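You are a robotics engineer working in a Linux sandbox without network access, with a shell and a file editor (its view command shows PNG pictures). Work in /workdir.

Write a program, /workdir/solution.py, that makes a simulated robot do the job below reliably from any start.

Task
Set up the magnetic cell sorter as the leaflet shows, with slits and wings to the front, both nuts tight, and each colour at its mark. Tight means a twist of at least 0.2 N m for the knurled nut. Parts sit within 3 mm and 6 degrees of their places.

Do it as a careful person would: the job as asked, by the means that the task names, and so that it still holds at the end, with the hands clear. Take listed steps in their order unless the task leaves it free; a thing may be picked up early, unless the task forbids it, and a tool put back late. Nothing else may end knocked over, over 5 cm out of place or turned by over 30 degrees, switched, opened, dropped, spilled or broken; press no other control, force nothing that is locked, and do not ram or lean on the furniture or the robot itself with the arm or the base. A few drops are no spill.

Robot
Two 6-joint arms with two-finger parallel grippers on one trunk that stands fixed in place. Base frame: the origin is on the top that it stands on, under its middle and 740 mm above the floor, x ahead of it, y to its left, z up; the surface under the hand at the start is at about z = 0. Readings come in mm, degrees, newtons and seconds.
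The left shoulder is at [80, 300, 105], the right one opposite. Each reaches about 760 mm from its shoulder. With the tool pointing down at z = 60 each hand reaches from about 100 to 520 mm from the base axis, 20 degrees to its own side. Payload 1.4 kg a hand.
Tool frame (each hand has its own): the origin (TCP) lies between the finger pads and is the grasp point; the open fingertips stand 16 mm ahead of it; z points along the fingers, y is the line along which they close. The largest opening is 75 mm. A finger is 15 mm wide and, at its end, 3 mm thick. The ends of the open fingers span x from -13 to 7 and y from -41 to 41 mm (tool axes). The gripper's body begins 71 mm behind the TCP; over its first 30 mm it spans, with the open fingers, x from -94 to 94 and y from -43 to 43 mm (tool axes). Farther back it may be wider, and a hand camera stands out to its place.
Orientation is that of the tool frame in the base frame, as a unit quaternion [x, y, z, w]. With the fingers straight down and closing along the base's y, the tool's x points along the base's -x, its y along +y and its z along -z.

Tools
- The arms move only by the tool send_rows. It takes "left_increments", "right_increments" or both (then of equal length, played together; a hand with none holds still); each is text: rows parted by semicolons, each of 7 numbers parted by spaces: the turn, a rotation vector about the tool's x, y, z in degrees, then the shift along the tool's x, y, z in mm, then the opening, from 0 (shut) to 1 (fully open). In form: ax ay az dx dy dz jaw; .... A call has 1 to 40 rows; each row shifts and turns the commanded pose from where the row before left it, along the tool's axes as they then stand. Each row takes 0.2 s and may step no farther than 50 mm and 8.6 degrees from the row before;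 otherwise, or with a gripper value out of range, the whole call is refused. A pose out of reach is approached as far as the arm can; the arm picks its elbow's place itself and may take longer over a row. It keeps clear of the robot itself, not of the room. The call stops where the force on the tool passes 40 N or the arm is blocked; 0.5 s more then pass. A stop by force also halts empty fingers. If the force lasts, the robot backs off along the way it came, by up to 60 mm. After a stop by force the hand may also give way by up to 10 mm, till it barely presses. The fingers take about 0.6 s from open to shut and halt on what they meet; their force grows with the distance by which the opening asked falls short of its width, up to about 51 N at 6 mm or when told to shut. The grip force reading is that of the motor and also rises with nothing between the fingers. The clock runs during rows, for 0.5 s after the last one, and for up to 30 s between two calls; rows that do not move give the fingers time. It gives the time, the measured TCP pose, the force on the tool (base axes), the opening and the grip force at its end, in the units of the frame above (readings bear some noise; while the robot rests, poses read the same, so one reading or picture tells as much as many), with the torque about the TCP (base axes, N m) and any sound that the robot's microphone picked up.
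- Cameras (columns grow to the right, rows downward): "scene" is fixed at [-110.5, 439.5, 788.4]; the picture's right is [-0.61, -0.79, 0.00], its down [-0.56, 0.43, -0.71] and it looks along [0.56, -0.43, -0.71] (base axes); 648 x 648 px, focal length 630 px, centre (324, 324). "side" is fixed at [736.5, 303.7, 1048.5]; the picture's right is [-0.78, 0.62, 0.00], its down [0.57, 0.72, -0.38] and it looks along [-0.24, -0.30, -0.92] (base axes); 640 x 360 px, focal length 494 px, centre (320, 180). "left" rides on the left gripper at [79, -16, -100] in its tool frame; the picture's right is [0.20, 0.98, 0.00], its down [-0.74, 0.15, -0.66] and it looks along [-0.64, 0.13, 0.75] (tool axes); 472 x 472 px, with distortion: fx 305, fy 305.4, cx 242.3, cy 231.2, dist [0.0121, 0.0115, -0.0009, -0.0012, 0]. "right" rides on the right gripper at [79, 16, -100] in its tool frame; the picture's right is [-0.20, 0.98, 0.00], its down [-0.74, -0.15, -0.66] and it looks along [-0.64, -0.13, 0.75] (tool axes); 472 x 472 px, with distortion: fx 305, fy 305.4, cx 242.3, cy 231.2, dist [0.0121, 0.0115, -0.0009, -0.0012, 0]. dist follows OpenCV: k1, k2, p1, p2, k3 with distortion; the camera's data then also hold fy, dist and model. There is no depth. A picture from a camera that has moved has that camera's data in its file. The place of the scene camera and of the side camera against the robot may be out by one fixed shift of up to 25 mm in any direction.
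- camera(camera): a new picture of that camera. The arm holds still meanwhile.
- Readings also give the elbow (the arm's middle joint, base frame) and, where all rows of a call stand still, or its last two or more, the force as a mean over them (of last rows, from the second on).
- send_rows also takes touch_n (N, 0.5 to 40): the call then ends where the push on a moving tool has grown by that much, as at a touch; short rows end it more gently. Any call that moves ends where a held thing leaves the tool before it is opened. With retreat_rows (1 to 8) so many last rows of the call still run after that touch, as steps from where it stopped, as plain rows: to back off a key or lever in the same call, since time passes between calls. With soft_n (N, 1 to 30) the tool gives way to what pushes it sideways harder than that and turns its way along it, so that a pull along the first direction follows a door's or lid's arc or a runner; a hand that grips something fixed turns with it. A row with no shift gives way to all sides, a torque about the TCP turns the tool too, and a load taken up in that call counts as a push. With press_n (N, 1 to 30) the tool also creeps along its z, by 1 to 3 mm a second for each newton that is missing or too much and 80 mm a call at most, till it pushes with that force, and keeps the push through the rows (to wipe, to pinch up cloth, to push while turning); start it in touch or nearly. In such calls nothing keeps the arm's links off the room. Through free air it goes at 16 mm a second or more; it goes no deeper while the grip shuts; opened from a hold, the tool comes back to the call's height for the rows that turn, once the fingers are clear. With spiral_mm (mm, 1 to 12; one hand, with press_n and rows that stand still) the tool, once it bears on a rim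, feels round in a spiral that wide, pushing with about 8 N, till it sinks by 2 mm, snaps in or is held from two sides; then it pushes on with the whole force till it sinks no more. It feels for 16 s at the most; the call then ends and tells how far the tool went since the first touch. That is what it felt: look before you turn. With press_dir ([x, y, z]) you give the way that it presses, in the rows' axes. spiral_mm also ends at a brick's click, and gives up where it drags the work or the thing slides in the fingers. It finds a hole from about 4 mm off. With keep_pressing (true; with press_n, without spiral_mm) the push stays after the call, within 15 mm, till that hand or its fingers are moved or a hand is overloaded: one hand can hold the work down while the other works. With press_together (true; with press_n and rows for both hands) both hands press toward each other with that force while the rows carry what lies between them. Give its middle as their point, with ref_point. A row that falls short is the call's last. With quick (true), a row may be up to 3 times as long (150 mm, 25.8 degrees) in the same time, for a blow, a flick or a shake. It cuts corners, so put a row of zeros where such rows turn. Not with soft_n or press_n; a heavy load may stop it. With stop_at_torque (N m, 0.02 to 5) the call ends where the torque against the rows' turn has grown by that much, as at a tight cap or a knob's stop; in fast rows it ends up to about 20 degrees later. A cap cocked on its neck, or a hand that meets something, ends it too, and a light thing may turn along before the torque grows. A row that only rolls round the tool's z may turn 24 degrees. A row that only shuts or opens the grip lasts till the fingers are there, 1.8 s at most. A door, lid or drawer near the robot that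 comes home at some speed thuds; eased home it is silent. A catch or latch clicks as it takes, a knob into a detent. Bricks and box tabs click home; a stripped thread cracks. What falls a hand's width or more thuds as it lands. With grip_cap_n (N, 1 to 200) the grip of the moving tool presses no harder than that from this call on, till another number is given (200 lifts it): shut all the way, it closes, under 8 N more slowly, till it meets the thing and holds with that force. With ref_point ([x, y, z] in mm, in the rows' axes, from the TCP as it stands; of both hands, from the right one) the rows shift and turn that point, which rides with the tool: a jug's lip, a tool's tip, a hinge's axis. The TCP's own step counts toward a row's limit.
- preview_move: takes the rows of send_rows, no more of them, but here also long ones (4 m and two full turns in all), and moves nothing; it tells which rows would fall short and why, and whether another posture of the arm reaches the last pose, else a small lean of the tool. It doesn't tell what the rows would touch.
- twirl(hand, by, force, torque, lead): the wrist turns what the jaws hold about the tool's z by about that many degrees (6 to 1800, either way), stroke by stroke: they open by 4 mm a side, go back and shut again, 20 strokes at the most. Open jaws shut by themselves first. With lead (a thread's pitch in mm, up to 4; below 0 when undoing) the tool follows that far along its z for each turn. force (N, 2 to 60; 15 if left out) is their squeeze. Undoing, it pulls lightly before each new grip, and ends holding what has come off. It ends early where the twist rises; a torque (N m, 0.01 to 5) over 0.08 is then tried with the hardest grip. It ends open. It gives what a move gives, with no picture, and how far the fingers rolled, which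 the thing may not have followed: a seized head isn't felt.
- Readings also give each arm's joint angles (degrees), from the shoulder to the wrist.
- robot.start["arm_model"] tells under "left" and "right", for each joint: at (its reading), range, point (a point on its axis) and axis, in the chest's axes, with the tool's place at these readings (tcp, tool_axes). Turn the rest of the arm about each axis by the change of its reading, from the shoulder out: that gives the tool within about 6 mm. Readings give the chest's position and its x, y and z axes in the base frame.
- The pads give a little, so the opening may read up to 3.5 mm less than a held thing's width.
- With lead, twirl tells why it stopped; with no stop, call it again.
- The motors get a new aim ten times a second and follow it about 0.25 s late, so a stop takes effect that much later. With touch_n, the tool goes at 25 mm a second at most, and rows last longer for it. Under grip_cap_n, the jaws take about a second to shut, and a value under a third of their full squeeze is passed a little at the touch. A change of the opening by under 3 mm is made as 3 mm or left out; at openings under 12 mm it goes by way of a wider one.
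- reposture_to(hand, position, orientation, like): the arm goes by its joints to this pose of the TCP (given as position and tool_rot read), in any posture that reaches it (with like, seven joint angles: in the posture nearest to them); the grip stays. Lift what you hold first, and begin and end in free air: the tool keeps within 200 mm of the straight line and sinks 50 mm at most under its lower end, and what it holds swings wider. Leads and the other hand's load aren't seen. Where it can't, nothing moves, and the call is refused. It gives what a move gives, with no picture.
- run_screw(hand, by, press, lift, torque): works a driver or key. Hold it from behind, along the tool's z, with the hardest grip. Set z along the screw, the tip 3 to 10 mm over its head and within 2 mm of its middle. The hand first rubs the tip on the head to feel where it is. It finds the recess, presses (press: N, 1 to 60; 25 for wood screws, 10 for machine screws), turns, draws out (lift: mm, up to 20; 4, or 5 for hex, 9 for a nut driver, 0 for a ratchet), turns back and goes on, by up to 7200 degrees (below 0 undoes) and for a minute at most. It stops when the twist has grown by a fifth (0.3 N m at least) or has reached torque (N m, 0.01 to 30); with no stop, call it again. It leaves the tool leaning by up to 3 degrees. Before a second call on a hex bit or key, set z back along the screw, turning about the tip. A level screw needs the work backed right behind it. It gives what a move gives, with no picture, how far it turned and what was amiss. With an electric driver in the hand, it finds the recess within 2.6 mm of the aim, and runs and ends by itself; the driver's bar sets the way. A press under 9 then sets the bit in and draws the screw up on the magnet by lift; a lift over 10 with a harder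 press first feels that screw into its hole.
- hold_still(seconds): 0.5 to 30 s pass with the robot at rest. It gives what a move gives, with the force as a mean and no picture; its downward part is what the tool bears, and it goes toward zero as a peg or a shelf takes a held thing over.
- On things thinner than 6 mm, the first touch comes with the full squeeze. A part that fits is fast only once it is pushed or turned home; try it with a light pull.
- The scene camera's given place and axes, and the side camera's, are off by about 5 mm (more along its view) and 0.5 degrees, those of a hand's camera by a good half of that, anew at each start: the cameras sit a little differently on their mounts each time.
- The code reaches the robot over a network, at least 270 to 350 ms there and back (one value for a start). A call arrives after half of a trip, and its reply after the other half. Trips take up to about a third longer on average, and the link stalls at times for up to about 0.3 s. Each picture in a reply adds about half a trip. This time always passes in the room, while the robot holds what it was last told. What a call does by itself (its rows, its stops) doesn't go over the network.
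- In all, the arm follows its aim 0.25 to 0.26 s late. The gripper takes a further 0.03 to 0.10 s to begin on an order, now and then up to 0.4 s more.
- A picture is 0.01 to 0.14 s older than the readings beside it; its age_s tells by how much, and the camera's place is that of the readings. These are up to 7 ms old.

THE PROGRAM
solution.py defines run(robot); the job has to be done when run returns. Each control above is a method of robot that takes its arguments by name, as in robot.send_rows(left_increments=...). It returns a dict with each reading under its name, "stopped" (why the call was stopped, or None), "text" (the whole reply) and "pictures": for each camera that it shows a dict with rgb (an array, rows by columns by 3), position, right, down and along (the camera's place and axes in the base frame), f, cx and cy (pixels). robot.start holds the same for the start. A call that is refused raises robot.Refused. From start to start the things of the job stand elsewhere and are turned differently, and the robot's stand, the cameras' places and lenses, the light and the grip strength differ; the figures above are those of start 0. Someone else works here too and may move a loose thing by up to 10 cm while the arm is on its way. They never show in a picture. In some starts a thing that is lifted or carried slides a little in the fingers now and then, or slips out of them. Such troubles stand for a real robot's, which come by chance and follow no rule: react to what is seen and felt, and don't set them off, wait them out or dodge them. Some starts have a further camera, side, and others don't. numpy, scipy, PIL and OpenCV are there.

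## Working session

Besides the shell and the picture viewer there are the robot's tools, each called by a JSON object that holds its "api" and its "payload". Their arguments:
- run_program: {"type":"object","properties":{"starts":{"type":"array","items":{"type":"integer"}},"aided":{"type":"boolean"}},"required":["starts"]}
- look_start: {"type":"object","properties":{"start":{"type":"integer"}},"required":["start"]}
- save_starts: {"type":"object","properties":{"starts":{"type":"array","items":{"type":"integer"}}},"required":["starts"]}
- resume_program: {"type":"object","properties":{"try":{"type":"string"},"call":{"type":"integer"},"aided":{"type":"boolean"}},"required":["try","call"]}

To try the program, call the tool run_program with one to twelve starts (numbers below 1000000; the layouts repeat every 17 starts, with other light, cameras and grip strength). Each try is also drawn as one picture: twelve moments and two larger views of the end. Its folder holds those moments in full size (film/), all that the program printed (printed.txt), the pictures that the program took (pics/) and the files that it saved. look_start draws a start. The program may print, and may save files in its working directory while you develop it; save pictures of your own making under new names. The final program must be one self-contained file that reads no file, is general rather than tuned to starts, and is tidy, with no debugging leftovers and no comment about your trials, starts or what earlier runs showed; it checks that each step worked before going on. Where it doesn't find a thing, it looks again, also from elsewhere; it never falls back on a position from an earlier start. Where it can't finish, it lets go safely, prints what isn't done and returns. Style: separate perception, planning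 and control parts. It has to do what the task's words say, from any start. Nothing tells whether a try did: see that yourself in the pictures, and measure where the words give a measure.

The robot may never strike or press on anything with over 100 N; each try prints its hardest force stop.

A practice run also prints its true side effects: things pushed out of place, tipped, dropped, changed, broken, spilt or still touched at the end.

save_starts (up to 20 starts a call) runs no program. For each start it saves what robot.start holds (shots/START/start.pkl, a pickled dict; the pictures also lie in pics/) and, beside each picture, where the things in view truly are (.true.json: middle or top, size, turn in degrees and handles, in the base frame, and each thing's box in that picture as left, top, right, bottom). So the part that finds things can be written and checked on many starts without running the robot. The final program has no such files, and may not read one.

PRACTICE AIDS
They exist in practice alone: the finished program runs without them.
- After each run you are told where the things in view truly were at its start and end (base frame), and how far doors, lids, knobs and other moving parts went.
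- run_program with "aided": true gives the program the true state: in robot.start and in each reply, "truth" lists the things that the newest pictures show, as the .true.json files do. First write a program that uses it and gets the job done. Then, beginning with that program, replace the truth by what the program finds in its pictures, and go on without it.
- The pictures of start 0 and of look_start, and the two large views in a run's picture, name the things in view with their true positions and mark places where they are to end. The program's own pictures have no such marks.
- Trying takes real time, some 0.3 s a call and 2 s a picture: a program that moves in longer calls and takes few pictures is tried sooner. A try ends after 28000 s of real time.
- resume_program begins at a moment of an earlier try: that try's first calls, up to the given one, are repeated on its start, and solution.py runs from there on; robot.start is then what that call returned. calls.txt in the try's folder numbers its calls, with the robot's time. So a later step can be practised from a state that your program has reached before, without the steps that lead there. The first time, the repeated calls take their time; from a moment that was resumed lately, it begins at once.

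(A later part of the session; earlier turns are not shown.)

```bash
cd /workdir && cat src/p_job.py src/k_vantage.py dev/dry.py dev/off.py
```

```text
# ------------------------------------------------------------------ the job

SUPPORTS = {"tube": "rack", "column": "bar", "strainer": "column"}


class Job:
    """Takes the leaflet's steps in their order; each action is chosen afresh from what is known of the table."""

    MOST_STEPS, MOST_TROUBLES = 160, 8

    def __init__(self, robot):
        self.world = World(robot.start)
        self.drive = Driver(robot, self.world)
        self.mover = Mover(self.drive)
        self.scout = Scout(self.mover)
        self.handler = Handler(self.scout)
        self.tightener = Tightener(self.handler)
        self.filled, self.tight, self.refused = {}, set(), set()
        self.fitness, self.arranged_for, self.checked = None, None, False

    # -- what is done, and what is next

    def open_slots(self):
        """The (kind, index) of the seats that are not done; of one kind, those farthest from the arms come first."""
        def distance(slot):
            place = planar(apply(self.world.stand.pose(), seat_on_stand(*slot)[:3, 3]))
            return min(abs(place - arm.root()) for arm in self.world.arms.values())

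        slots = [(kind, i) for kind in ORDER for i in range(SEATS[kind])]
        slots = [s for s in slots if not self.occupant(s) or (s[0] == "nut" and self.occupant(s) not in self.tight)]
        return sorted(slots, key=lambda s: (ORDER.index(s[0]), -distance(s) if self.world.stand.known else 0))

    def occupant(self, slot):
        thing = self.filled.get(slot)
        return thing if thing is not None and thing.seated else None

    def seat(self, slot):
        """The support of a slot, and the seat's pose on it."""
        kind, index = slot
        if kind not in SUPPORTS:
            return self.world.stand, seat_on_stand(*slot)
        below = SUPPORTS[kind], index if kind == "strainer" else 0
        return self.filled[below], inv(seat_on_stand(*below)) @ seat_on_stand(*slot)

    def suits(self, thing, slot):
        return thing.kind == slot[0] and not thing.seated and thing.colour in (None, self.world.stand.shape.order[slot[1]])

    def loose(self):
        return [t for t in self.world.known() if t.kind in ORDER and t.parent is None]

    def note_seated(self, thing, slot):
        self.filled = {s: t for s, t in self.filled.items() if t is not thing}
        self.filled[slot], thing.seated, thing.misses = thing, True, 0
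        self.tight.discard(thing)

    # -- making room

    def rake(self, thing):
        pull = Raker(self.world, thing).best()
        if pull:
            print(f"Drawing the {thing.name} nearer.")
            self.handler.rake(thing, pull)
            self.find(thing)
        return pull is not None

    def set_aside(self, part, reserved, stand_at):
        """Move a loose part out of the reserved places, to where it can be taken when its turn comes."""
        world = self.world
        gone = [t for t in self.loose() if ORDER.index(t.kind) < ORDER.index(part.kind)]
        later = Room(world, [part, world.stand, *gone], built(world, stand_at, part.kind))
        index = world.stand.shape.order.index(part.colour) if part.colour else 0
        planner = Planner(world, part, reserved=reserved, later=later)
        move = planner.first_takes and planner.detour(stand_at @ seat_on_stand(part.kind, index))
        if not move:
            return not planner.first_takes and self.rake(part)
        print(f"Setting the {part.name} aside.")
        self.handler.pick(move.hand, part, move.grip)
        self.handler.lay(move.hand, part, move.goal)
        return True

    def arrange(self):
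        """One action toward having all parts within reach and the stand where all its seats are; False if none is needed."""
        world = self.world
        for part in self.loose():
            if not Planner(world, part, [world.stand, *self.loose()]).first_takes and self.rake(part):
                return True
        self.fitness = self.fitness or Fitness(world)
        shift = StandPlanner(world, self.fitness, {}).best()
        reserved = [(world.stand.shape, T) for tow in shift.tows for T in tow.track]
        if any(self.set_aside(part, reserved, shift.goal) for part in shift.in_the_way):
            return True
        if not shift.tows or not Room(world, [world.stand]).lets_pass(world.stand.shape, shift.tows[0].track):
            return False
        print("Moving the stand.")
        self.handler.tow(shift.tows[0])
        self.find(world.stand)
        return True

    def unblock(self, thing, goal):
        """Move what keeps a part from being taken to its seat, or draw the part nearer."""
        world = self.world
        if thing.parent is None and not Planner(world, thing).first_takes and self.rake(thing):
            return True
        ends = np.array([thing.middle(), goal[:3, 3]])
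        near = sorted((t for t in self.loose() if t is not thing), key=lambda t: t.shape.distance(apply(inv(t.pose()), ends)).min())
        for count in range(1, min(len(near), 4) + 1):
            planner = Planner(world, thing, near[:count])
            if planner.best(goal) or (not planner.first_takes and Raker(world, thing, planner.table).best()):
                zone = Shape()
                zone.drum(0, 0, 0, 1.0, 110.0)
                reserved = [(zone, pose(p=point * (1, 1, 0))) for point in (*ends, near[count - 1].middle())]
                return any(self.set_aside(part, reserved, world.stand.pose()) for part in near[count - 1::-1])
        return False

    # -- fitting parts

    def fetch(self, slot):
        """Take a part for a slot; where one grip does not do, lay it down to be taken again."""
        support, seat = self.seat(slot)
        goal, parts = support.pose() @ seat, [t for t in self.world.known() if self.suits(t, slot)]
        moves = [(Planner(self.world, part).best(goal), part) for part in parts]
        move, part = min(((m, p) for m, p in moves if m), key=lambda r: r[0].cost, default=(None, None))
        if move is None:
            if not any(self.unblock(part, goal) for part in parts):
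                raise Trouble(f"no {slot[0]} can be brought to its seat")
            return
        print(f"Taking the {part.name}." if move.final else f"Laying the {part.name} down for another grip.")
        self.handler.pick(move.hand, part, move.grip)
        if not move.final:
            self.handler.lay(move.hand, part, move.goal)

    def deliver(self, hand, thing, slot):
        """Put the held part into its seat or, where that cannot be done from this grip, back."""
        support, seat = self.seat(slot)
        cost, turn = rate(self.world.arms[hand], thing.kind, support.pose() @ seat, Grips(inv(thing.local)[None], np.zeros(1)),
                          rise_for(thing.kind), Room(self.world), grace=3.0)
        if not self.suits(thing, slot) or not np.isfinite(cost[0]) or thing in self.refused:
            self.refused.discard(thing)
            print(f"Putting the {thing.name} back.")
            return self.handler.put_back(hand, thing)
        if thing.kind == "nut":
            view = self.tightener.start(hand, thing, seat)
        else:
            view = self.handler.insert(hand, thing, support, seat, symmetries(thing.kind)[turn[0]], HANDLING[thing.kind].depth)
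        if view is None:
            self.refused.add(thing)
            raise Trouble(f"the {thing.name} does not go into its seat")
        self.note_seated(thing, slot)
        if not self.scout.confirm(thing, view):
            raise Missed(thing)

    def check(self):
        """Look the sorter over from several sides; what does not show in its seat is marked to be looked for."""
        views = list(self.scout.round_about(apply(self.world.stand.pose(), (0.0, 0.0, 110.0)), 240.0, 3, 100.0))
        for thing in self.filled.values():
            verdicts = [view.verdict.get(thing) for view in views]
            thing.misses = 3 if verdicts.count(False) > verdicts.count(True) else 0
        self.checked = True

    # -- when things go wrong

    def find(self, thing, near=None, guesses=()):
        if not self.scout.locate(thing, near, guesses):
            thing.misses = -3
            print(f"The {thing.name} does not show.")

    def let_go_of(self, hand, thing):
        """A part has slipped out: it may have fallen back to where it came from, or into its seat."""
        near, slots = thing.middle() * (1, 1, 0) + 15.0 * UP, [s for s in self.open_slots()[:1] if self.suits(thing, s)]
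        seats = [self.seat(slot) for slot in slots]
        thing.parent = thing.local = None
        self.handler.unload(hand)
        self.free(hand)
        self.find(thing, near, [thing.origin, *seats])
        if seats and thing.parent is seats[0][0]:
            self.note_seated(thing, slots[0])

    def free(self, hand):
        """Take a hand back into free air, with its fingers open unless they hold a part."""
        arm = self.world.arms[hand]
        if self.world.held_by(hand):
            up = [T for T in (shifted(arm.pose(), z * UP) for z in (50.0, 25.0)) if arm.kin.room(self.drive.joints(hand, T)) > 1.0]
            self.drive.line(hand, up[:1] or [arm.pose()])
            return
        self.handler.unload(hand)
        if self.drive.opening[hand] == 0.0:
            self.drive.jaws(hand, arm.width + 14.0)
        self.mover.withdraw(hand)

    def recover(self, trouble):
        print(f"Trouble: {trouble}.")
        for hand in HANDS:
            if self.mover.emptied(hand):
                self.let_go_of(hand, self.world.held_by(hand))
                return
        if self.mover.busy:
            self.free(self.mover.busy)
        suspect = trouble.thing if isinstance(trouble, Missed) else self.handler.touched
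        if suspect is not None and not suspect.held:
            self.find(suspect)

    # -- the whole

    def step(self):
        """Do the next thing that the job needs; False when nothing is left."""
        world = self.world
        for thing in world.things:
            if (thing.misses >= 2 + thing.seated and not thing.held) or (not thing.known and thing.misses >= 0):
                self.find(thing)
        slots = self.open_slots()
        if not slots:
            done = self.checked
            if not done:
                self.check()
            return not done
        if not world.stand.known:
            raise Trouble("the stand does not show")
        self.checked, slot = False, slots[0]
        holding = [hand for hand in HANDS if world.held_by(hand)]
        if holding:
            self.deliver(holding[0], world.held_by(holding[0]), slot)
        elif self.occupant(slot):
            print("Tightening the nut.")
            self.tightener.tighten(self.occupant(slot), seat_on_stand(*slot))
            self.tight.add(self.occupant(slot))
        elif not any(t.seated for t in world.things) and not self.is_arranged():
            self.arranged_for = None if self.arrange() else world.stand.pose()
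        else:
            self.fetch(slot)
        return True

    def is_arranged(self):
        return self.arranged_for is not None and np.abs(untwist(inv(self.arranged_for) @ self.world.stand.pose())).max() < 8.0

    def work(self):
        troubles, trouble, left = 0, None, None
        for _ in range(self.MOST_STEPS):
            try:
                if trouble is not None:
                    self.recover(trouble)
                trouble = None
                if not self.step():
                    return
            except (Trouble, self.drive.robot.Refused) as error:
                trouble, count = error, len(self.open_slots())
                troubles, left = troubles + 1 if count == left else 1, count
                if troubles > self.MOST_TROUBLES:
                    print(f"Giving up: {error}.")
                    return

    def finish(self):
        """Put down what is held, take both hands clear, and tell what is not done."""
        for hand in HANDS:
            for action in (lambda: self.world.held_by(hand) and self.handler.put_back(hand, self.world.held_by(hand)),
                           lambda: self.mover.rest(hand)):
                try:
                    action()
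                except (Trouble, self.drive.robot.Refused) as error:
                    print(f"Trouble: {error}.")
        left = [f"{kind} {index + 1}" for kind, index in self.open_slots()]
        print("Not done: " + ", ".join(left) + "." if left else "The sorter is set up.")


def run(robot):
    job = Job(robot)
    job.scout.survey()
    job.work()
    job.finish()


# ------------------------------------------- planning: where to look and to wait

RESTS = np.array([(swing, *bend, 90.0, 0.0) for swing in range(-90, 46, 15)
                  for bend in ((-15, 80, 85), (-20, 60, 85), (-35, 75, 85))])
SWEEP = np.array([(-70, -5, 77, 83, 51, 87), (-40, -5, 77, 83, 51, 87), (0, -20, 90, 85, 55, 87), (20, 20, 50, 85, 51, 87),
                  (45, -5, 77, 83, 51, 87), (30, -15, 80, 85, 90, 0), (45, -5, 77, 83, 129, -87),
                  (80, -15, 90, 85, 129, -87)], float)
OUTLOOKS = np.array(list(product(range(-75, 76, 15), range(-30, 61, 10), range(-90, 91, 30))), float)


def apart(world, hand, postures, others):
    """For each posture of the other arm, its least distance from this arm in any of some postures."""
    arm, other = world.arms[hand], world.arms[other_than(hand)]
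    mine = apply(arm.foot, arm.kin.spheres(postures)[0])
    theirs = apply(other.foot, other.kin.spheres(others)[0])
    return Room.between(theirs, other.kin.RADII, mine.reshape(-1, 3), np.tile(arm.kin.RADII, len(mine)))


def waiting_postures(world, room, hand, theirs, cargo=None):
    """Where an arm can wait while the other one takes some postures, best first."""
    arm = world.arms[hand]
    gap, distance = room.clearance(hand, RESTS, arm.width, cargo, alone=True), apart(world, other_than(hand), theirs, RESTS)
    cost = (np.abs(RESTS[:, 0] + 15.0) / 60.0 + np.abs(RESTS - arm.q).max(1) / 150.0 + np.abs(RESTS[:, 1] + 15.0) / 30.0
            + 0.3 * (Room.FAR - gap) + 0.05 * np.maximum(110.0 - distance, 0.0))
    return RESTS[np.argsort(cost)[:4]]


def vantage(world, room, hand, point, distance, used=(), beside=15.0):
    """(cost, posture, direction) from which a hand's camera sees a point, unlike the directions used; or None.

    What stands within `beside` of the point is taken to be the thing that is looked at.
    """
    arm = world.arms[hand]
    swerve, tilt, roll = OUTLOOKS.T
    R = np.tile(tool_rot(np.angle(planar(point) - arm.root(), deg=True) + swerve, tilt) @ axis_rot(2, roll), (3, 1, 1))
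    far = distance * np.repeat([1.0, 1.3, 1.7], len(tilt))
    ray = R @ unit((-0.3, 0.0, 0.95))
    q, slack = arm.kin.inverse(inv(arm.foot) @ pose(R, point - far[:, None] * ray - R @ arm.mount[:3, 3]))
    sight = point - np.linspace(beside, distance, 40)[:, None] * ray[:, None]
    hidden = (room.height[room.cell(sight)] > sight[..., 2]).any(1)
    alike = np.max([ray @ direction for direction in used] or [np.zeros(len(ray))], 0)
    cost = (2.0 * far / distance + Router.length(arm.q, q) / 700.0 + 5.0 * hidden + 12.0 * np.maximum(alike - 0.75, 0.0)
            + 3.0 * np.maximum(ray[:, 2] + 0.6, 0.0) + np.where(slack > 5.0, 0.0, np.inf))
    order = np.argsort(cost)[:min(np.isfinite(cost).sum(), 150)]
    if len(order):
        free = order[room.clearance(hand, q[order], 75.0, alone=world.held_by(other_than(hand)) is None) > 19.0]
        if len(free):
            return cost[free[0]], q[free[0]], ray[free[0]]
    return None


def best_stroke(world, nut):
    """(hand, grip, first heading, last heading) of the longest stroke on a nut that sits on its post."""
    room, place = Room(world, [world.bar, nut]), apply(world.stand.pose(), (*nut.local[:2, 3], NUT_START))
    grips, found = grips_for(nut, np.eye(4)), []
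    for hand, arm in world.arms.items():
        for grip, cost in zip(*grips):
            first, last = longest_stroke(arm, place, grip, room)
            found.append((min(first - last, 140.0) - 20.0 * cost, (hand, grip, first, last)))
    return max(found, key=lambda option: option[0])[1]
"""kinematic dry run of the job logic on mapped layouts: python dev/dry.py 0 1 2"""
exec(open('/workdir/dev/off.py').read())
class FakeRobot:
    class Refused(Exception): pass
class FakeDriver(Driver):
    def __init__(s,w):
        s.world,s.robot=w,FakeRobot();s.lost={h:False for h in HANDS};s.opening={h:75. for h in HANDS};s.force={};s.sag={h:np.zeros(6) for h in HANDS}
        s.reply={h+'_torque':(0,0,.6) for h in HANDS};s.aim={h:np.eye(4) for h in HANDS};s.time=0;s.minroom=99
    def follow(s,h,corners,pace=42,**k):
        a=s.world.arms[h];C=np.vstack([a.true_joints(),corners]);s.time+=1.2+.2*np.linalg.norm(np.diff(a.kin.forward(C)[:,:3,3],axis=0),axis=1).sum()/pace
        r=a.kin.room(C[1:]).min()
        if r<0: print('   !! room %.1f'%r)
        a.q=a.reading_for(C[-1]);a.q=a.q+C[-1]-a.true_joints()
        if not s.world.held_by(h) and s.opening[h]>0: a.width=s.opening[h]
    def learn_sag(s,h): pass
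    def settle(s,*a,**k): s.time+=3;return True
    def relax(s,h): s.time+=1
    def jaws(s,h,o,f=None): s.opening[h]=o;s.world.arms[h].width=o;s.time+=2;return o
def fake_look(s,cam):
    v=type('V',(),{})();v.verdict={t:True for t in s.world.things};v.T=s.world.cameras[cam].camera()[0];s.drive.time+=.5;return v
def fake_shut(s,h,width,force): s.drive.opening[h]=0;s.world.arms[h].width=width
def fake_locate(s,t,near=None,guesses=()): n=len(next(s.tour(t.middle())));return True
_swing=Tightener.swing
def fake_swing(s,h,place,grip,a,b,pace=42):
    _swing(s,h,place,grip,a,b,pace);n=s.handler.touched
    if n.parent is s.world.stand and b<a: n.local=shifted(n.local,-UP*(a-b)/360*1.25)
_tight=Tightener.tighten
def fake_tighten(s,n,seat):
    b=best_stroke(s.world,n);print('   stroke',b[0],b[2]-b[3],'tilt %.0f'%np.degrees(np.arccos(-b[1][2,2])));_tight(s,n,seat)
_pick=Handler.pick
def fake_pick(s,h,t,g):
    T=t.pose()@g;print('   ',h,t.middle()[:2].round(),'tilt %.0f'%np.degrees(np.arccos(-T[2,2])));_pick(s,h,t,g)
Scout.look,Handler.shut,Scout.locate,Tightener.swing,Tightener.tighten,Handler.pick=fake_look,fake_shut,fake_locate,fake_swing,fake_tighten,fake_pick
def dry(s,w=None):
    w=w or mapped(s)
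    for t in w.things: t.origin=None
    for a in w.arms.values(): a.width=75.
    job=Job.__new__(Job);W,D=World,Driver
    globals().update(World=lambda st:w,Driver=type('D',(),dict(__new__=lambda c,r,w:FakeDriver(w),SLOW=12.,CREEP=4.,FAST=42.)))
    job.__init__(type('R',(),dict(start=None))());globals().update(World=W,Driver=D)
    ims=[plan_img(w)];t0=time.time();_f=job.fetch
    def fetch(slot):
        if len(ims)==1: ims.append(plan_img(w))
        _f(slot)
    job.fetch=fetch;job.work();job.finish();print('== layout',s,'robot time %.0f'%job.drive.time,'cpu %.0f'%(time.time()-t0));return ims
if __name__=='__main__':
    for s in sys.argv[1:]:
        ims=dry(int(s));cv2.imwrite(f'/tmp/dry{s}.png',np.hstack(ims))
exec(open('/workdir/dev/common.py').read())
_draw=draw
exec(open('/workdir/dev/kit.py').read())
draw=_draw
exec(open('/workdir/dev/plan.py').read())
def mapped(s):
    w=U_(open(f'/workdir/dev/cache/w{s}.pkl','rb')).load()
    for t in w.things: t.seated,t.misses=False,0
    return w
def why(w,R,h,q,width):
    a=w.arms[h];balls,TT=a.kin.spheres(q);balls=apply(a.foot,balls);pts,gi=hand_points(h,int(width));P=carry(a.foot@TT,pts);r=a.kin.RADII;o=w.arms[other_than(h)];th=apply(o.foot,o.kin.spheres(o.true_joints())[0])[:2]
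    g=R.gaps(P[...,None,:],gi[:,None]);k=np.unravel_index(g.argmin(),g.shape)
    return 'hand %.1f at %s/%s limb %.1f floor %.1f other %.1f own %.1f fence %.1f'%(g.min(),pts[k[-1]].round(),P[k].round(),R.gaps(balls[...,2:17,:],r[2:17],slice(5,None)).min(),P[...,2].min(),R.between(balls,r,th,r[:2]).min(),R.between(balls[...,13:,:],r[13:],balls[...,:6,:],r[:6]).min(),22-((balls[...,:2]@R.fence[:,:2].T+R.fence[:,2]).max(-1)+r).max())
```

```bash
cd /workdir && cat src/i_rake.py src/j_stand.py
```

```text
# --------------------------------------- planning: sliding things on the table

def towed(place, turn, point, step, gyration):
    """Where a thing slides to when a point of it, about which it can swivel, is moved by a short step."""
    lever = point * turn
    after = turn * np.exp(1j * np.imag(np.conj(lever) * step) / (gyration ** 2 + np.abs(point) ** 2))
    return place + lever + step - point * after, after


class Pull(NamedTuple):
    """A pull along the table: the tool's poses, and the poses of the part that they bring along."""
    cost: float
    hand: str
    gripped: bool
    tools: np.ndarray
    track: np.ndarray


class Raker:
    """Plans to draw a part nearer that lies too far off to be lifted: by its end, or with a fingertip on its top."""

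    TIP = np.array([(x, y, 15.3) for x in (5.8, -7.5) for y in (-3.0, 3.0)])
    STANCES = np.array(list(product(np.arange(-45, 46, 7.5), (36, 42, 47, 52, 56, 59, 62, 64, 66, 68, 70),
                                    np.arange(-105, 106, 15))), float)
    STEP, STEPS, HOVER = 20.0, 10, 22.0

    def __init__(self, world, thing, room=None):
        self.world, self.thing, self.room = world, thing, room or Room(world, [thing])
        self.T = thing.pose()
        self.skin = apply(self.T, thing.shape.skin(10.0))
        self.top, self.middle = self.skin[:, 2].max(), planar(apply(self.T, thing.shape.ball()[0]))

    def gap(self, hand, tools, width):
        """The free room round the arm at poses of the tool; negative where they are out of reach."""
        arm = self.world.arms[hand]
        q, room = arm.kin.inverse(inv(arm.foot) @ tools)
        gap = np.full(room.shape, -1.0)
        if (room > 1.0).any():
            gap[room > 1.0] = self.room.clearance(hand, q[room > 1.0], width, floor=7.0, alone=True)
        return gap

    def touches(self, hand, spot):
        """(cost, tool pose, point of contact) for the shut fingers laid over the part's far edge at a spot."""
        arm = self.world.arms[hand]
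        outward = np.exp(1j * np.angle(spot - arm.root()))
        swerve, tilt, roll = self.STANCES[::1 if self.thing.small else 7].T
        R = tool_rot(np.angle(outward, deg=True) + swerve, tilt) @ axis_rot(2, roll)
        corners = carry(pose(R), self.TIP)
        weight = np.exp(corners[..., 2:].min(1, keepdims=True) - corners[..., 2:])
        tip = (weight * corners).sum(1) / weight.sum(1)
        along = np.arange(0.0, 250.0, 2.0)
        edge = along[self.thing.shape.distance(apply(inv(self.T), spatial(spot + along * outward, 0.7 * self.top))) < 1.0].max(initial=0)
        along = np.arange(edge + 5.0, -3.0, -3.0)[:12]
        tools = pose(R[:, None], spatial(spot + along * outward, self.top) - tip[:, None])
        reach = arm.kin.inverse(inv(arm.foot) @ tools)[1] > 1.5
        fit, farthest = np.flatnonzero(reach.any(1)), reach.argmax(1)
        tools, along = tools[fit, farthest[fit]], along[farthest[fit]]
        gap = np.minimum(self.gap(hand, tools, 0.0), self.gap(hand, shifted(tools, (0, 0, self.HOVER)), 0.0))
        cost = (0.25 * np.minimum(edge + 5.0 - along, 16.0) + 0.04 * tilt[fit] + (swerve[fit] / 30.0) ** 2
                + np.abs(np.sin(np.radians(2 * roll[fit]))))
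        return [(cost[k] + 25.0 / gap[k], tools[k], spot + min(along[k], edge) * outward) for k in np.flatnonzero(gap > 4.0)]

    def grips(self, hand):
        """(cost, tool pose, None) for grips on a long part."""
        reach = self.thing.shape.corners[:, 0].max() - 12.0
        grips = grips_for(self.thing, self.T, reach * np.array([-1, -0.8, 0.8, 1]))
        cost, turn = rate(self.world.arms[hand], self.thing.kind, self.T, grips, 5.0, self.room, True)
        tools = self.T @ symmetries(self.thing.kind)[turn] @ grips.poses
        return [(0.3 * cost[k], tools[k], None) for k in np.flatnonzero(np.isfinite(cost))]

    def worth(self, poses):
        """How hard it is to grip the part at each of these poses."""
        grips, middle = grips_for(self.thing, self.T), planar(carry(poses, self.thing.shape.ball()[0][None])[:, 0])
        return np.min([np.minimum((rate(arm, self.thing.kind, poses, grips, Planner.LIFT)[0] + grips.cost).min(-1), 14.0)
                       + 0.06 * np.maximum(np.abs(middle - arm.root()) - 590.0, 0) for arm in self.world.arms.values()], 0)

    def pull(self, hand, cost, tool, contact, swerve):
        way = self.STEP * np.exp(1j * (np.angle(self.world.arms[hand].root() - planar(tool[:3, 3])) + np.radians(swerve)))
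        tools = pose(tool[:3, :3], tool[:3, 3] + spatial(way * np.arange(self.STEPS)))
        states, shape = [(self.middle, 1.0 + 0j)], self.thing.shape
        point = 0.0 if contact is None or self.thing.small else contact - self.middle
        for _ in tools[1:]:
            states.append(towed(*states[-1], point, way, 0.6 * shape.ball()[1]))
        moves = lying_at(*np.array(states).T) @ pose(p=-spatial(self.middle))
        swept = self.room.gaps(carry(moves, self.skin * (1, 1, 0)))
        gap = np.minimum.accumulate(self.gap(hand, tools, 0.0 if contact is not None else HANDLING[self.thing.kind].width + SPARE))
        count = int(np.cumprod((gap > 3.0) & (swept >= min(swept[0], 8.0))).sum())
        if count < 3:
            return None
        costs = self.worth(moves[2:count] @ self.T) + 0.15 * np.arange(2, count) + 15.0 / gap[2:count]
        count = costs.argmin() + 3
        return Pull(cost + costs.min() + (swerve / 25.0) ** 2, hand, contact is None, tools[:count], moves[:count] @ self.T)

    def holds(self):
        """(hand, cost, tool pose, point of contact) for the best few ways to get hold of the part."""
        half = 0.0 if self.thing.small else self.thing.shape.corners[:, 0].max() - 14.0
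        spots = self.middle + planar(self.T[:3, 0]) * np.unique(half * np.linspace(-1, 1, 5))
        found = []
        for hand in HANDS:
            for some in [self.touches(hand, spot) for spot in spots] + ([] if self.thing.small else [self.grips(hand)]):
                found += [(hand, *hold) for hold in sorted(some, key=lambda hold: hold[0])[:(12 if self.thing.small else 4):3]]
        return found

    def frees(self, pull):
        """Whether the part can be taken after a pull, or has at least come in from afar."""
        T, arms = pull.track[-1], self.world.arms.values()
        return (min(abs(self.middle - arm.root()) for arm in arms) > 600.0
                or any(np.isfinite(rate(arm, self.thing.kind, T, grips_for(self.thing, T), Planner.LIFT, self.room, True)[0]).any()
                       for arm in arms))

    def best(self):
        """The best pull, or None."""
        pulls = [self.pull(*hold, swerve) for hold in self.holds() for swerve in (0.0, -22.0, 22.0)]
        return next(filter(self.frees, sorted(filter(None, pulls), key=lambda pull: pull.cost)), None)


# ------------------------------------------- planning: a good place for the stand

ORDER = ("rack", "tube", "bar", "nut", "column", "strainer")
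SEATS = {"rack": 1, "tube": 4, "bar": 1, "nut": 2, "column": 4, "strainer": 4}
POSTS = np.array([-POST_X, POST_X]) + 1j * POST_Y


def built(world, T, kind):
    """(shape, pose) of the stand at T and of all that sits on it before a kind of part is due."""
    shapes = {thing.kind: thing.shape for thing in world.things}
    return [(world.stand.shape, T)] + [(shapes[earlier], T @ seat_on_stand(earlier, i))
                                       for earlier in ORDER[:ORDER.index(kind)] for i in range(SEATS[earlier])]


def turned_about(place, grip, headings):
    """Tool poses that hold an upright part at a place with a grip, for each heading of the fingers."""
    return pose(axis_rot(2, headings + 90.0 - np.angle(planar(grip[:3, 1]), deg=True)), place) @ grip


def longest_stroke(arm, place, grip, room=None, heights=(-7.0, 18.0)):
    """The headings at which the longest clockwise stroke on a nut begins and ends."""
    headings = np.angle(planar(place) - arm.root(), deg=True) + np.arange(112.0, -113.0, -4.0)
    tools = turned_about(place, grip, headings)
    q, slack = arm.kin.inverse(inv(arm.foot) @ np.stack([shifted(tools, (0, 0, z)) for z in heights]))
    ok = slack.min(0) > 6.0
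    if room is not None and ok.any():
        ok[ok] = room.clearance(arm.hand, q[0, ok], 38.0, alone=True) > 2.0
    ends = np.flatnonzero(np.diff(np.concatenate([[0], ok, [0]]))).reshape(-1, 2)
    first, last = max(ends, key=lambda run: run[1] - run[0], default=(0, 1))
    return headings[first], headings[last - 1]


class Fitness:
    """How hard it is to fit all parts, for any pose of the stand. It is tabled by each seat's distance and turn."""

    RADII, TURNS, WORST = np.arange(180.0, 700.0, 20.0), np.arange(0.0, 361.0, 12.0), 80.0
    SAMPLES = {"rack": ((0,), 1.0), "tube": ((0, 3), 1.0), "bar": ((0,), 2.0), "nut": ((0, 1), 1.0),
               "column": ((0, 3), 1.0), "strainer": ((0, 3), 1.0)}

    def __init__(self, world):
        self.world, self.tables = world, {}
        room = Room(world, [world.stand, world.rack, world.bar, *world.columns, *world.strainers])
        for hand, arm in world.arms.items():
            for kind in ORDER:
                thing = next(t for t in world.things if t.kind == kind)
                grips = self.between_posts(hand) if kind == "rack" else grips_for(thing, np.eye(4), (0, -40, 40), TILTS[TILTS >= 0])
                turns = self.TURNS if kind in ("rack", "bar", "column") else np.zeros(1)
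                seats = shifted(lying_at(arm.root() + self.RADII[:, None], np.exp(1j * np.radians(turns))),
                                seat_on_stand(kind)[2, 3] * UP)
                if kind == "column":
                    taking = [rate(arm, kind, c.pose(), grips, lift_for(c), room, True)[0] for c in world.columns if c.known]
                    grips = grips.cheapest(np.minimum(taking or [0.0], 20.0).mean(0), 160)[0]
                if kind == "nut":
                    arcs = [max(np.subtract(*longest_stroke(arm, T[0, :3, 3], grip)) for grip in grips.poses) for T in seats]
                    cost = 400.0 / (np.array(arcs)[:, None] + 1.0)
                else:
                    cost = (rate(arm, kind, seats, grips, rise_for(kind), turning=thing.small)[0] + grips.cost).min(-1)
                self.tables[hand, kind] = np.broadcast_to(np.minimum(cost, self.WORST), (len(self.RADII), len(self.TURNS)))

    def between_posts(self, hand):
        """The grips on the rack with which the hand fits between the stand's posts."""
        grips, (points, girth) = grips_for(self.world.rack, np.eye(4)), hand_points(hand, 47)
        tools = np.stack([shifted(seat_on_stand("rack") @ grips.poses, (0, 0, z)) for z in (0, rise_for("rack"))])
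        gap = (self.world.stand.shape.distance(carry(tools, points)) - girth).min((0, 2))
        return grips.cheapest(np.where(gap > 4.0, 8.0 / np.maximum(gap, 4.0), np.inf), 90)[0]

    def __call__(self, place, turn):
        total = 0.0
        for kind, (indices, weight) in self.SAMPLES.items():
            for index in indices:
                seat, costs = place + turn * planar(seat_on_stand(kind, index)[:3, 3]), []
                for hand, arm in self.world.arms.items():
                    out = seat - arm.root()
                    at = [(np.abs(out) - self.RADII[0]) / 20.0, np.angle(turn / out, deg=True) % 360.0 / 12.0]
                    costs.append(map_coordinates(self.tables[hand, kind], at, order=1, cval=self.WORST))
                total = total + weight * np.min(costs, 0)
        return total


class Tow(NamedTuple):
    """A pull on one post of the stand: the tool's poses, and the stand's poses that they bring along."""
    hand: str
    post: complex
    tools: np.ndarray
    track: np.ndarray


class Shift(NamedTuple):
    """The pulls that bring the stand to a pose, and the loose parts that must be moved first."""
    score: float
    tows: list
    goal: np.ndarray
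    in_the_way: list


class StandPlanner:
    """Searches for up to three straight pulls on the stand's posts that bring it where the job can be done."""

    STEP, STEPS, GYRATION, MARGIN, RUIN = 20.0, 11, 90.0, 16.0, 120.0
    WAYS = np.exp(2j * np.pi * np.arange(16) / 16)
    RIM = np.concatenate([np.linspace(a, b, n, endpoint=False) for a, b, n in (
        (-117 - 57j, 117 - 57j, 9), (117 - 57j, 117 + 57j, 5), (117 + 57j, -117 + 57j, 9), (-117 + 57j, -117 - 57j, 5))])
    GRIPS = np.array([(62, 58), (72, 50), (85, 42), (98, 28)], float)
    WALLS = {"rack": 18.0, "tube": 48.0, "bar": 93.0, "nut": 142.0, "column": 175.0, "strainer": 205.0}
    NODE = np.dtype([("place", complex), ("turn", complex), ("cost", float), ("touched", int), ("barred", int),
                     ("free", int), ("parent", int), ("post", complex), ("way", complex), ("steps", int)])

    def __init__(self, world, fitness, berths):
        """`berths` tells for a part how much more room than usual its way needs."""
        self.world, self.fitness, self.berths, T = world, fitness, berths, world.stand.pose()
        self.parts = [t for t in world.known() if t.kind in ORDER and not t.seated]
        self.loose = [t for t in self.parts if t.parent is None]
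        self.room = Room(world, [world.stand, *self.loose])
        self.nodes = np.array([(planar(T[:3, 3]), planar(T[:3, 0]), 0, 0, 0, 0, -1, 0, 0, 0)], self.NODE)
        self.accesses = [self.access(part) for part in self.parts]
        self.prices = np.array([self.RUIN if part not in self.loose else 6.0 if part.kind == "strainer" else 4.0 for part in self.parts])
        self.note_barred(self.nodes)
        self.chart()
        self.grow()

    def access(self, part):
        """Spheres that cover the arm, for each of a few ways to take a part; None if there is no way at all."""
        ways, T = [], part.pose()
        grips = grips_for(part, T)
        for arm in self.world.arms.values():
            cost, turn = rate(arm, part.kind, T, grips, lift_for(part), self.room, True)
            chosen = []
            for k in np.argsort(cost + grips.cost)[:(cost + grips.cost < 14.0).sum()]:
                tool = T @ symmetries(part.kind)[turn[k]] @ grips.poses[k]
                if len(chosen) < 3 and all(np.linalg.norm(apply(tool, (0, 0, -150)) - apply(B, (0, 0, -150))) > 50 for B in chosen):
                    chosen.append(tool)
            ways += [(arm, np.stack([tool, shifted(tool, (0, 0, 20))])) for tool in chosen]
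        pull = None if ways or part not in self.loose else Raker(self.world, part, self.room).best()
        ways += [(self.world.arms[pull.hand], pull.tools[[0, -1]])] if pull else []
        return np.array([apply(arm.foot, arm.kin.spheres(arm.kin.inverse(inv(arm.foot) @ tools)[0])[0])
                         for arm, tools in ways]) if ways else None

    def note_barred(self, nodes):
        """Note for each pose of the stand, as bits, the parts that it keeps the arms from and those free so far."""
        nodes["barred"] = 0
        for i, (part, balls) in enumerate(zip(self.parts, self.accesses)):
            if balls is not None:
                low = balls[..., 2].min((0, 1)) < 255.0
                z, radii = balls[..., low, 2], Kinematics.RADII[low]
                flat = planar(balls[..., low, :])
                near = np.flatnonzero(np.abs(nodes["place"][:, None] - flat.ravel()).min(1) < 200.0)
                at = (flat - nodes["place"][near, None, None, None]) / nodes["turn"][near, None, None, None]
                x, y = np.abs(at.real), at.imag
                gaps = [np.linalg.norm(np.maximum(np.broadcast_arrays(*sides), 0.0), axis=0) for sides in (
                    (x - 117, np.abs(y) - 57, z - 14), (x - 105, np.abs(y) - 18, z - self.WALLS[part.kind]),
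                    (np.abs(x - POST_X) - 6, np.abs(y - POST_Y) - 6, z - POST_TOP))]
                nodes["barred"][near] |= (np.min(gaps, 0) < radii + self.berths.get(part, 0.0)).any((2, 3)).all(1) << i
        nodes["free"] |= ~nodes["barred"]

    def price(self, bits, free):
        """What it costs to get these parts out of the way."""
        bits, free = (a[:, None] >> np.arange(len(self.parts)) & 1 for a in (bits, free))
        return (bits * np.where(free, self.prices, self.RUIN)).sum(1)

    def cells(self, nodes):
        return self.room.cell(spatial(nodes["place"][:, None] + nodes["turn"][:, None] * self.RIM))

    def chart(self):
        """Maps of where the stand's rim may be, and of the loose parts that it would touch there."""
        def apart(taken):
            return cv2.distanceTransform((~taken).astype(np.uint8), cv2.DIST_L2, 3) * Room.CELL

        def too_near(distance):
            return distance < min(self.MARGIN, distance[self.cells(self.nodes)].min() - 2.5)

        grid = spatial(planar(np.moveaxis(np.indices(Room.CELLS), 0, -1) * Room.CELL + Room.CORNER))
        self.open = ~too_near(apart(self.room.height > 0)) & ~too_near(self.world.inland(grid) + self.MARGIN + 8.0)
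        self.touches = np.zeros(Room.CELLS, int)
        for i, part in enumerate(self.parts):
            if part in self.loose:
                taken = np.zeros(Room.CELLS, bool)
                taken[self.room.cell(apply(part.pose(), part.shape.skin(5.0)))] = True
                self.touches |= too_near(apart(taken) - 4.0) << i

    def grow(self):
        roots, first = np.array([arm.root() for arm in self.world.arms.values()]), 0
        for _ in range(3):
            parent, post, way = (a.ravel() for a in np.meshgrid(np.arange(first, len(self.nodes)), POSTS, self.WAYS))
            front, first = self.nodes[parent], len(self.nodes)
            front["parent"], front["post"], front["way"], front["steps"] = parent, post, way, 0
            front["cost"] += 2.0
            reach, found = np.ones((len(front), 2), bool), [self.nodes[:0]]
            for _ in range(self.STEPS + 1):
                distance = np.abs((front["place"] + front["turn"] * front["post"])[:, None] - roots)
                reach &= (distance > 270.0) & (distance < 690.0)
                cells = self.cells(front)
                front["touched"] |= np.bitwise_or.reduce(self.touches[cells], 1)
                alive = reach.any(1) & self.open[cells].all(1)
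                front, reach = front[alive], reach[alive]
                found.append(front[front["steps"] > 1])
                front["place"], front["turn"] = towed(front["place"], front["turn"], front["post"], self.STEP * front["way"], self.GYRATION)
                front["steps"] += 1
                front["cost"] += 0.1
            found = np.concatenate(found)
            found["cost"] += self.price(found["touched"] & ~self.nodes["touched"][found["parent"]], found["free"])
            nodes = np.concatenate([self.nodes, found])
            cell = np.stack([nodes["place"].real / 25.0, nodes["place"].imag / 25.0, np.angle(nodes["turn"], deg=True) / 12.0])
            stuck = self.price(np.full(len(nodes), -1), self.nodes["free"][nodes["parent"].clip(0)]) // self.RUIN
            rank = np.argsort(nodes["cost"])
            keep = rank[np.unique((np.array([1e6, 1e3, 1.0]) @ cell.round() + 1e9 * stuck)[rank], return_index=True)[1]]
            found = nodes[keep[keep >= first]]
            self.note_barred(found)
            self.nodes = np.concatenate([self.nodes, found])

    def tow(self, node):
        """How a hand can make the pull that leads to a node, or None."""
        start = self.nodes[node["parent"]]
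        states = [(start["place"], start["turn"])]
        for _ in range(node["steps"]):
            states.append(towed(*states[-1], node["post"], self.STEP * node["way"], self.GYRATION))
        place, turn = np.array(states).T
        track, post, best = lying_at(place, turn), place + turn * node["post"], (np.inf, None)
        grip, swerve, share = (a.reshape(-1, 1) for a in np.meshgrid(np.arange(4), np.arange(-60, 61, 15), (1.0, 0.5, 0.0)))
        some = np.linspace(0, len(post) - 1, 4).round().astype(int)
        for hand, arm in self.world.arms.items():
            out, (z, tilt) = post - arm.root(), np.moveaxis(self.GRIPS[grip], -1, 0)
            slip = np.angle(turn / turn[0] * out[0] / out, deg=True)
            tools = pose(tool_rot(np.angle(out, deg=True) + swerve + share * slip, tilt), spatial(post, z))
            checked = np.concatenate([tools[:, some], tools[:, [0, -1]] @ pose(p=(0, 0, -55.0))], 1)
            q, slack = arm.kin.inverse(inv(arm.foot) @ checked)
            fit = np.flatnonzero(slack.min(1) > 6.0)
            if len(fit):
                balls = carry(inv(track[[*some, 0, -1]]) @ arm.foot, arm.kin.spheres(q[fit])[0])
                own = np.delete(self.world.stand.shape.distance(balls) - arm.kin.RADII, (16, 17, 18, 19), -1).min((1, 2))
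                gap = np.minimum(self.room.clearance(hand, q[fit], 40.0, alone=True).min(1), own)
                cost = (np.where(gap > 8.0, 30.0 / np.maximum(gap, 8.0), np.inf) + 15.0 / slack[fit].min(1) + z[fit, 0] / 40.0
                        + (swerve[fit, 0] / 60.0) ** 2 + (1.0 - share[fit, 0]) * np.abs(slip[-1]) / 40.0)
                best = min(best, (cost.min(), Tow(hand, node["post"], tools[fit[cost.argmin()]], track)), key=lambda r: r[0])
        return best[1]

    def workable(self, T):
        """Whether the hands have room at the outer seats of the stand at a pose."""
        for kinds, stage in ((("rack", "tube", "bar"), "rack"), (("nut", "column", "strainer"), "nut")):
            room = Room(self.world, [self.world.stand, *self.loose], built(self.world, T, stage))
            for part in {part.kind: part for part in self.parts if part.kind in kinds}.values():
                grips = grips_for(part, np.eye(4), tilts=TILTS[5::2] if part.small else TILTS)
                for index in Fitness.SAMPLES[part.kind][0]:
                    if not any(rate(arm, part.kind, T @ seat_on_stand(part.kind, index), grips, rise_for(part.kind), room)[0].min() < 9.0
                               for arm in self.world.arms.values()):
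                        return False
        return True

    def best(self):
        """The best shift of the stand; it may be none."""
        nodes = self.nodes
        score = (nodes["cost"] + self.fitness(nodes["place"], nodes["turn"])
                 + self.price(nodes["barred"] & ~nodes["touched"], nodes["free"]))
        tows, cramped = {}, []
        for k in np.argsort(score)[:400]:
            chain, node = [k], nodes[k]
            while nodes[chain[0]]["parent"] >= 0:
                chain.insert(0, nodes[chain[0]]["parent"])
            if any(abs(node["place"] - other["place"]) + 100.0 * abs(node["turn"] - other["turn"]) < 45.0 for other in cramped):
                continue
            for index in chain[1:]:
                if index not in tows:
                    tows[index] = self.tow(nodes[index])
                if tows[index] is None:
                    break
            else:
                goal = lying_at(node["place"], node["turn"])
                if len(cramped) > 12 or self.workable(goal):
                    bits = (node["touched"] | node["barred"]) & nodes[0]["free"]
                    return Shift(score[k], [tows[i] for i in chain[1:]], goal,
                                 [part for i, part in enumerate(self.parts) if bits >> i & 1 and part in self.loose])
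                cramped.append(node)
        return Shift(np.inf, [], self.world.stand.pose(), [])
```

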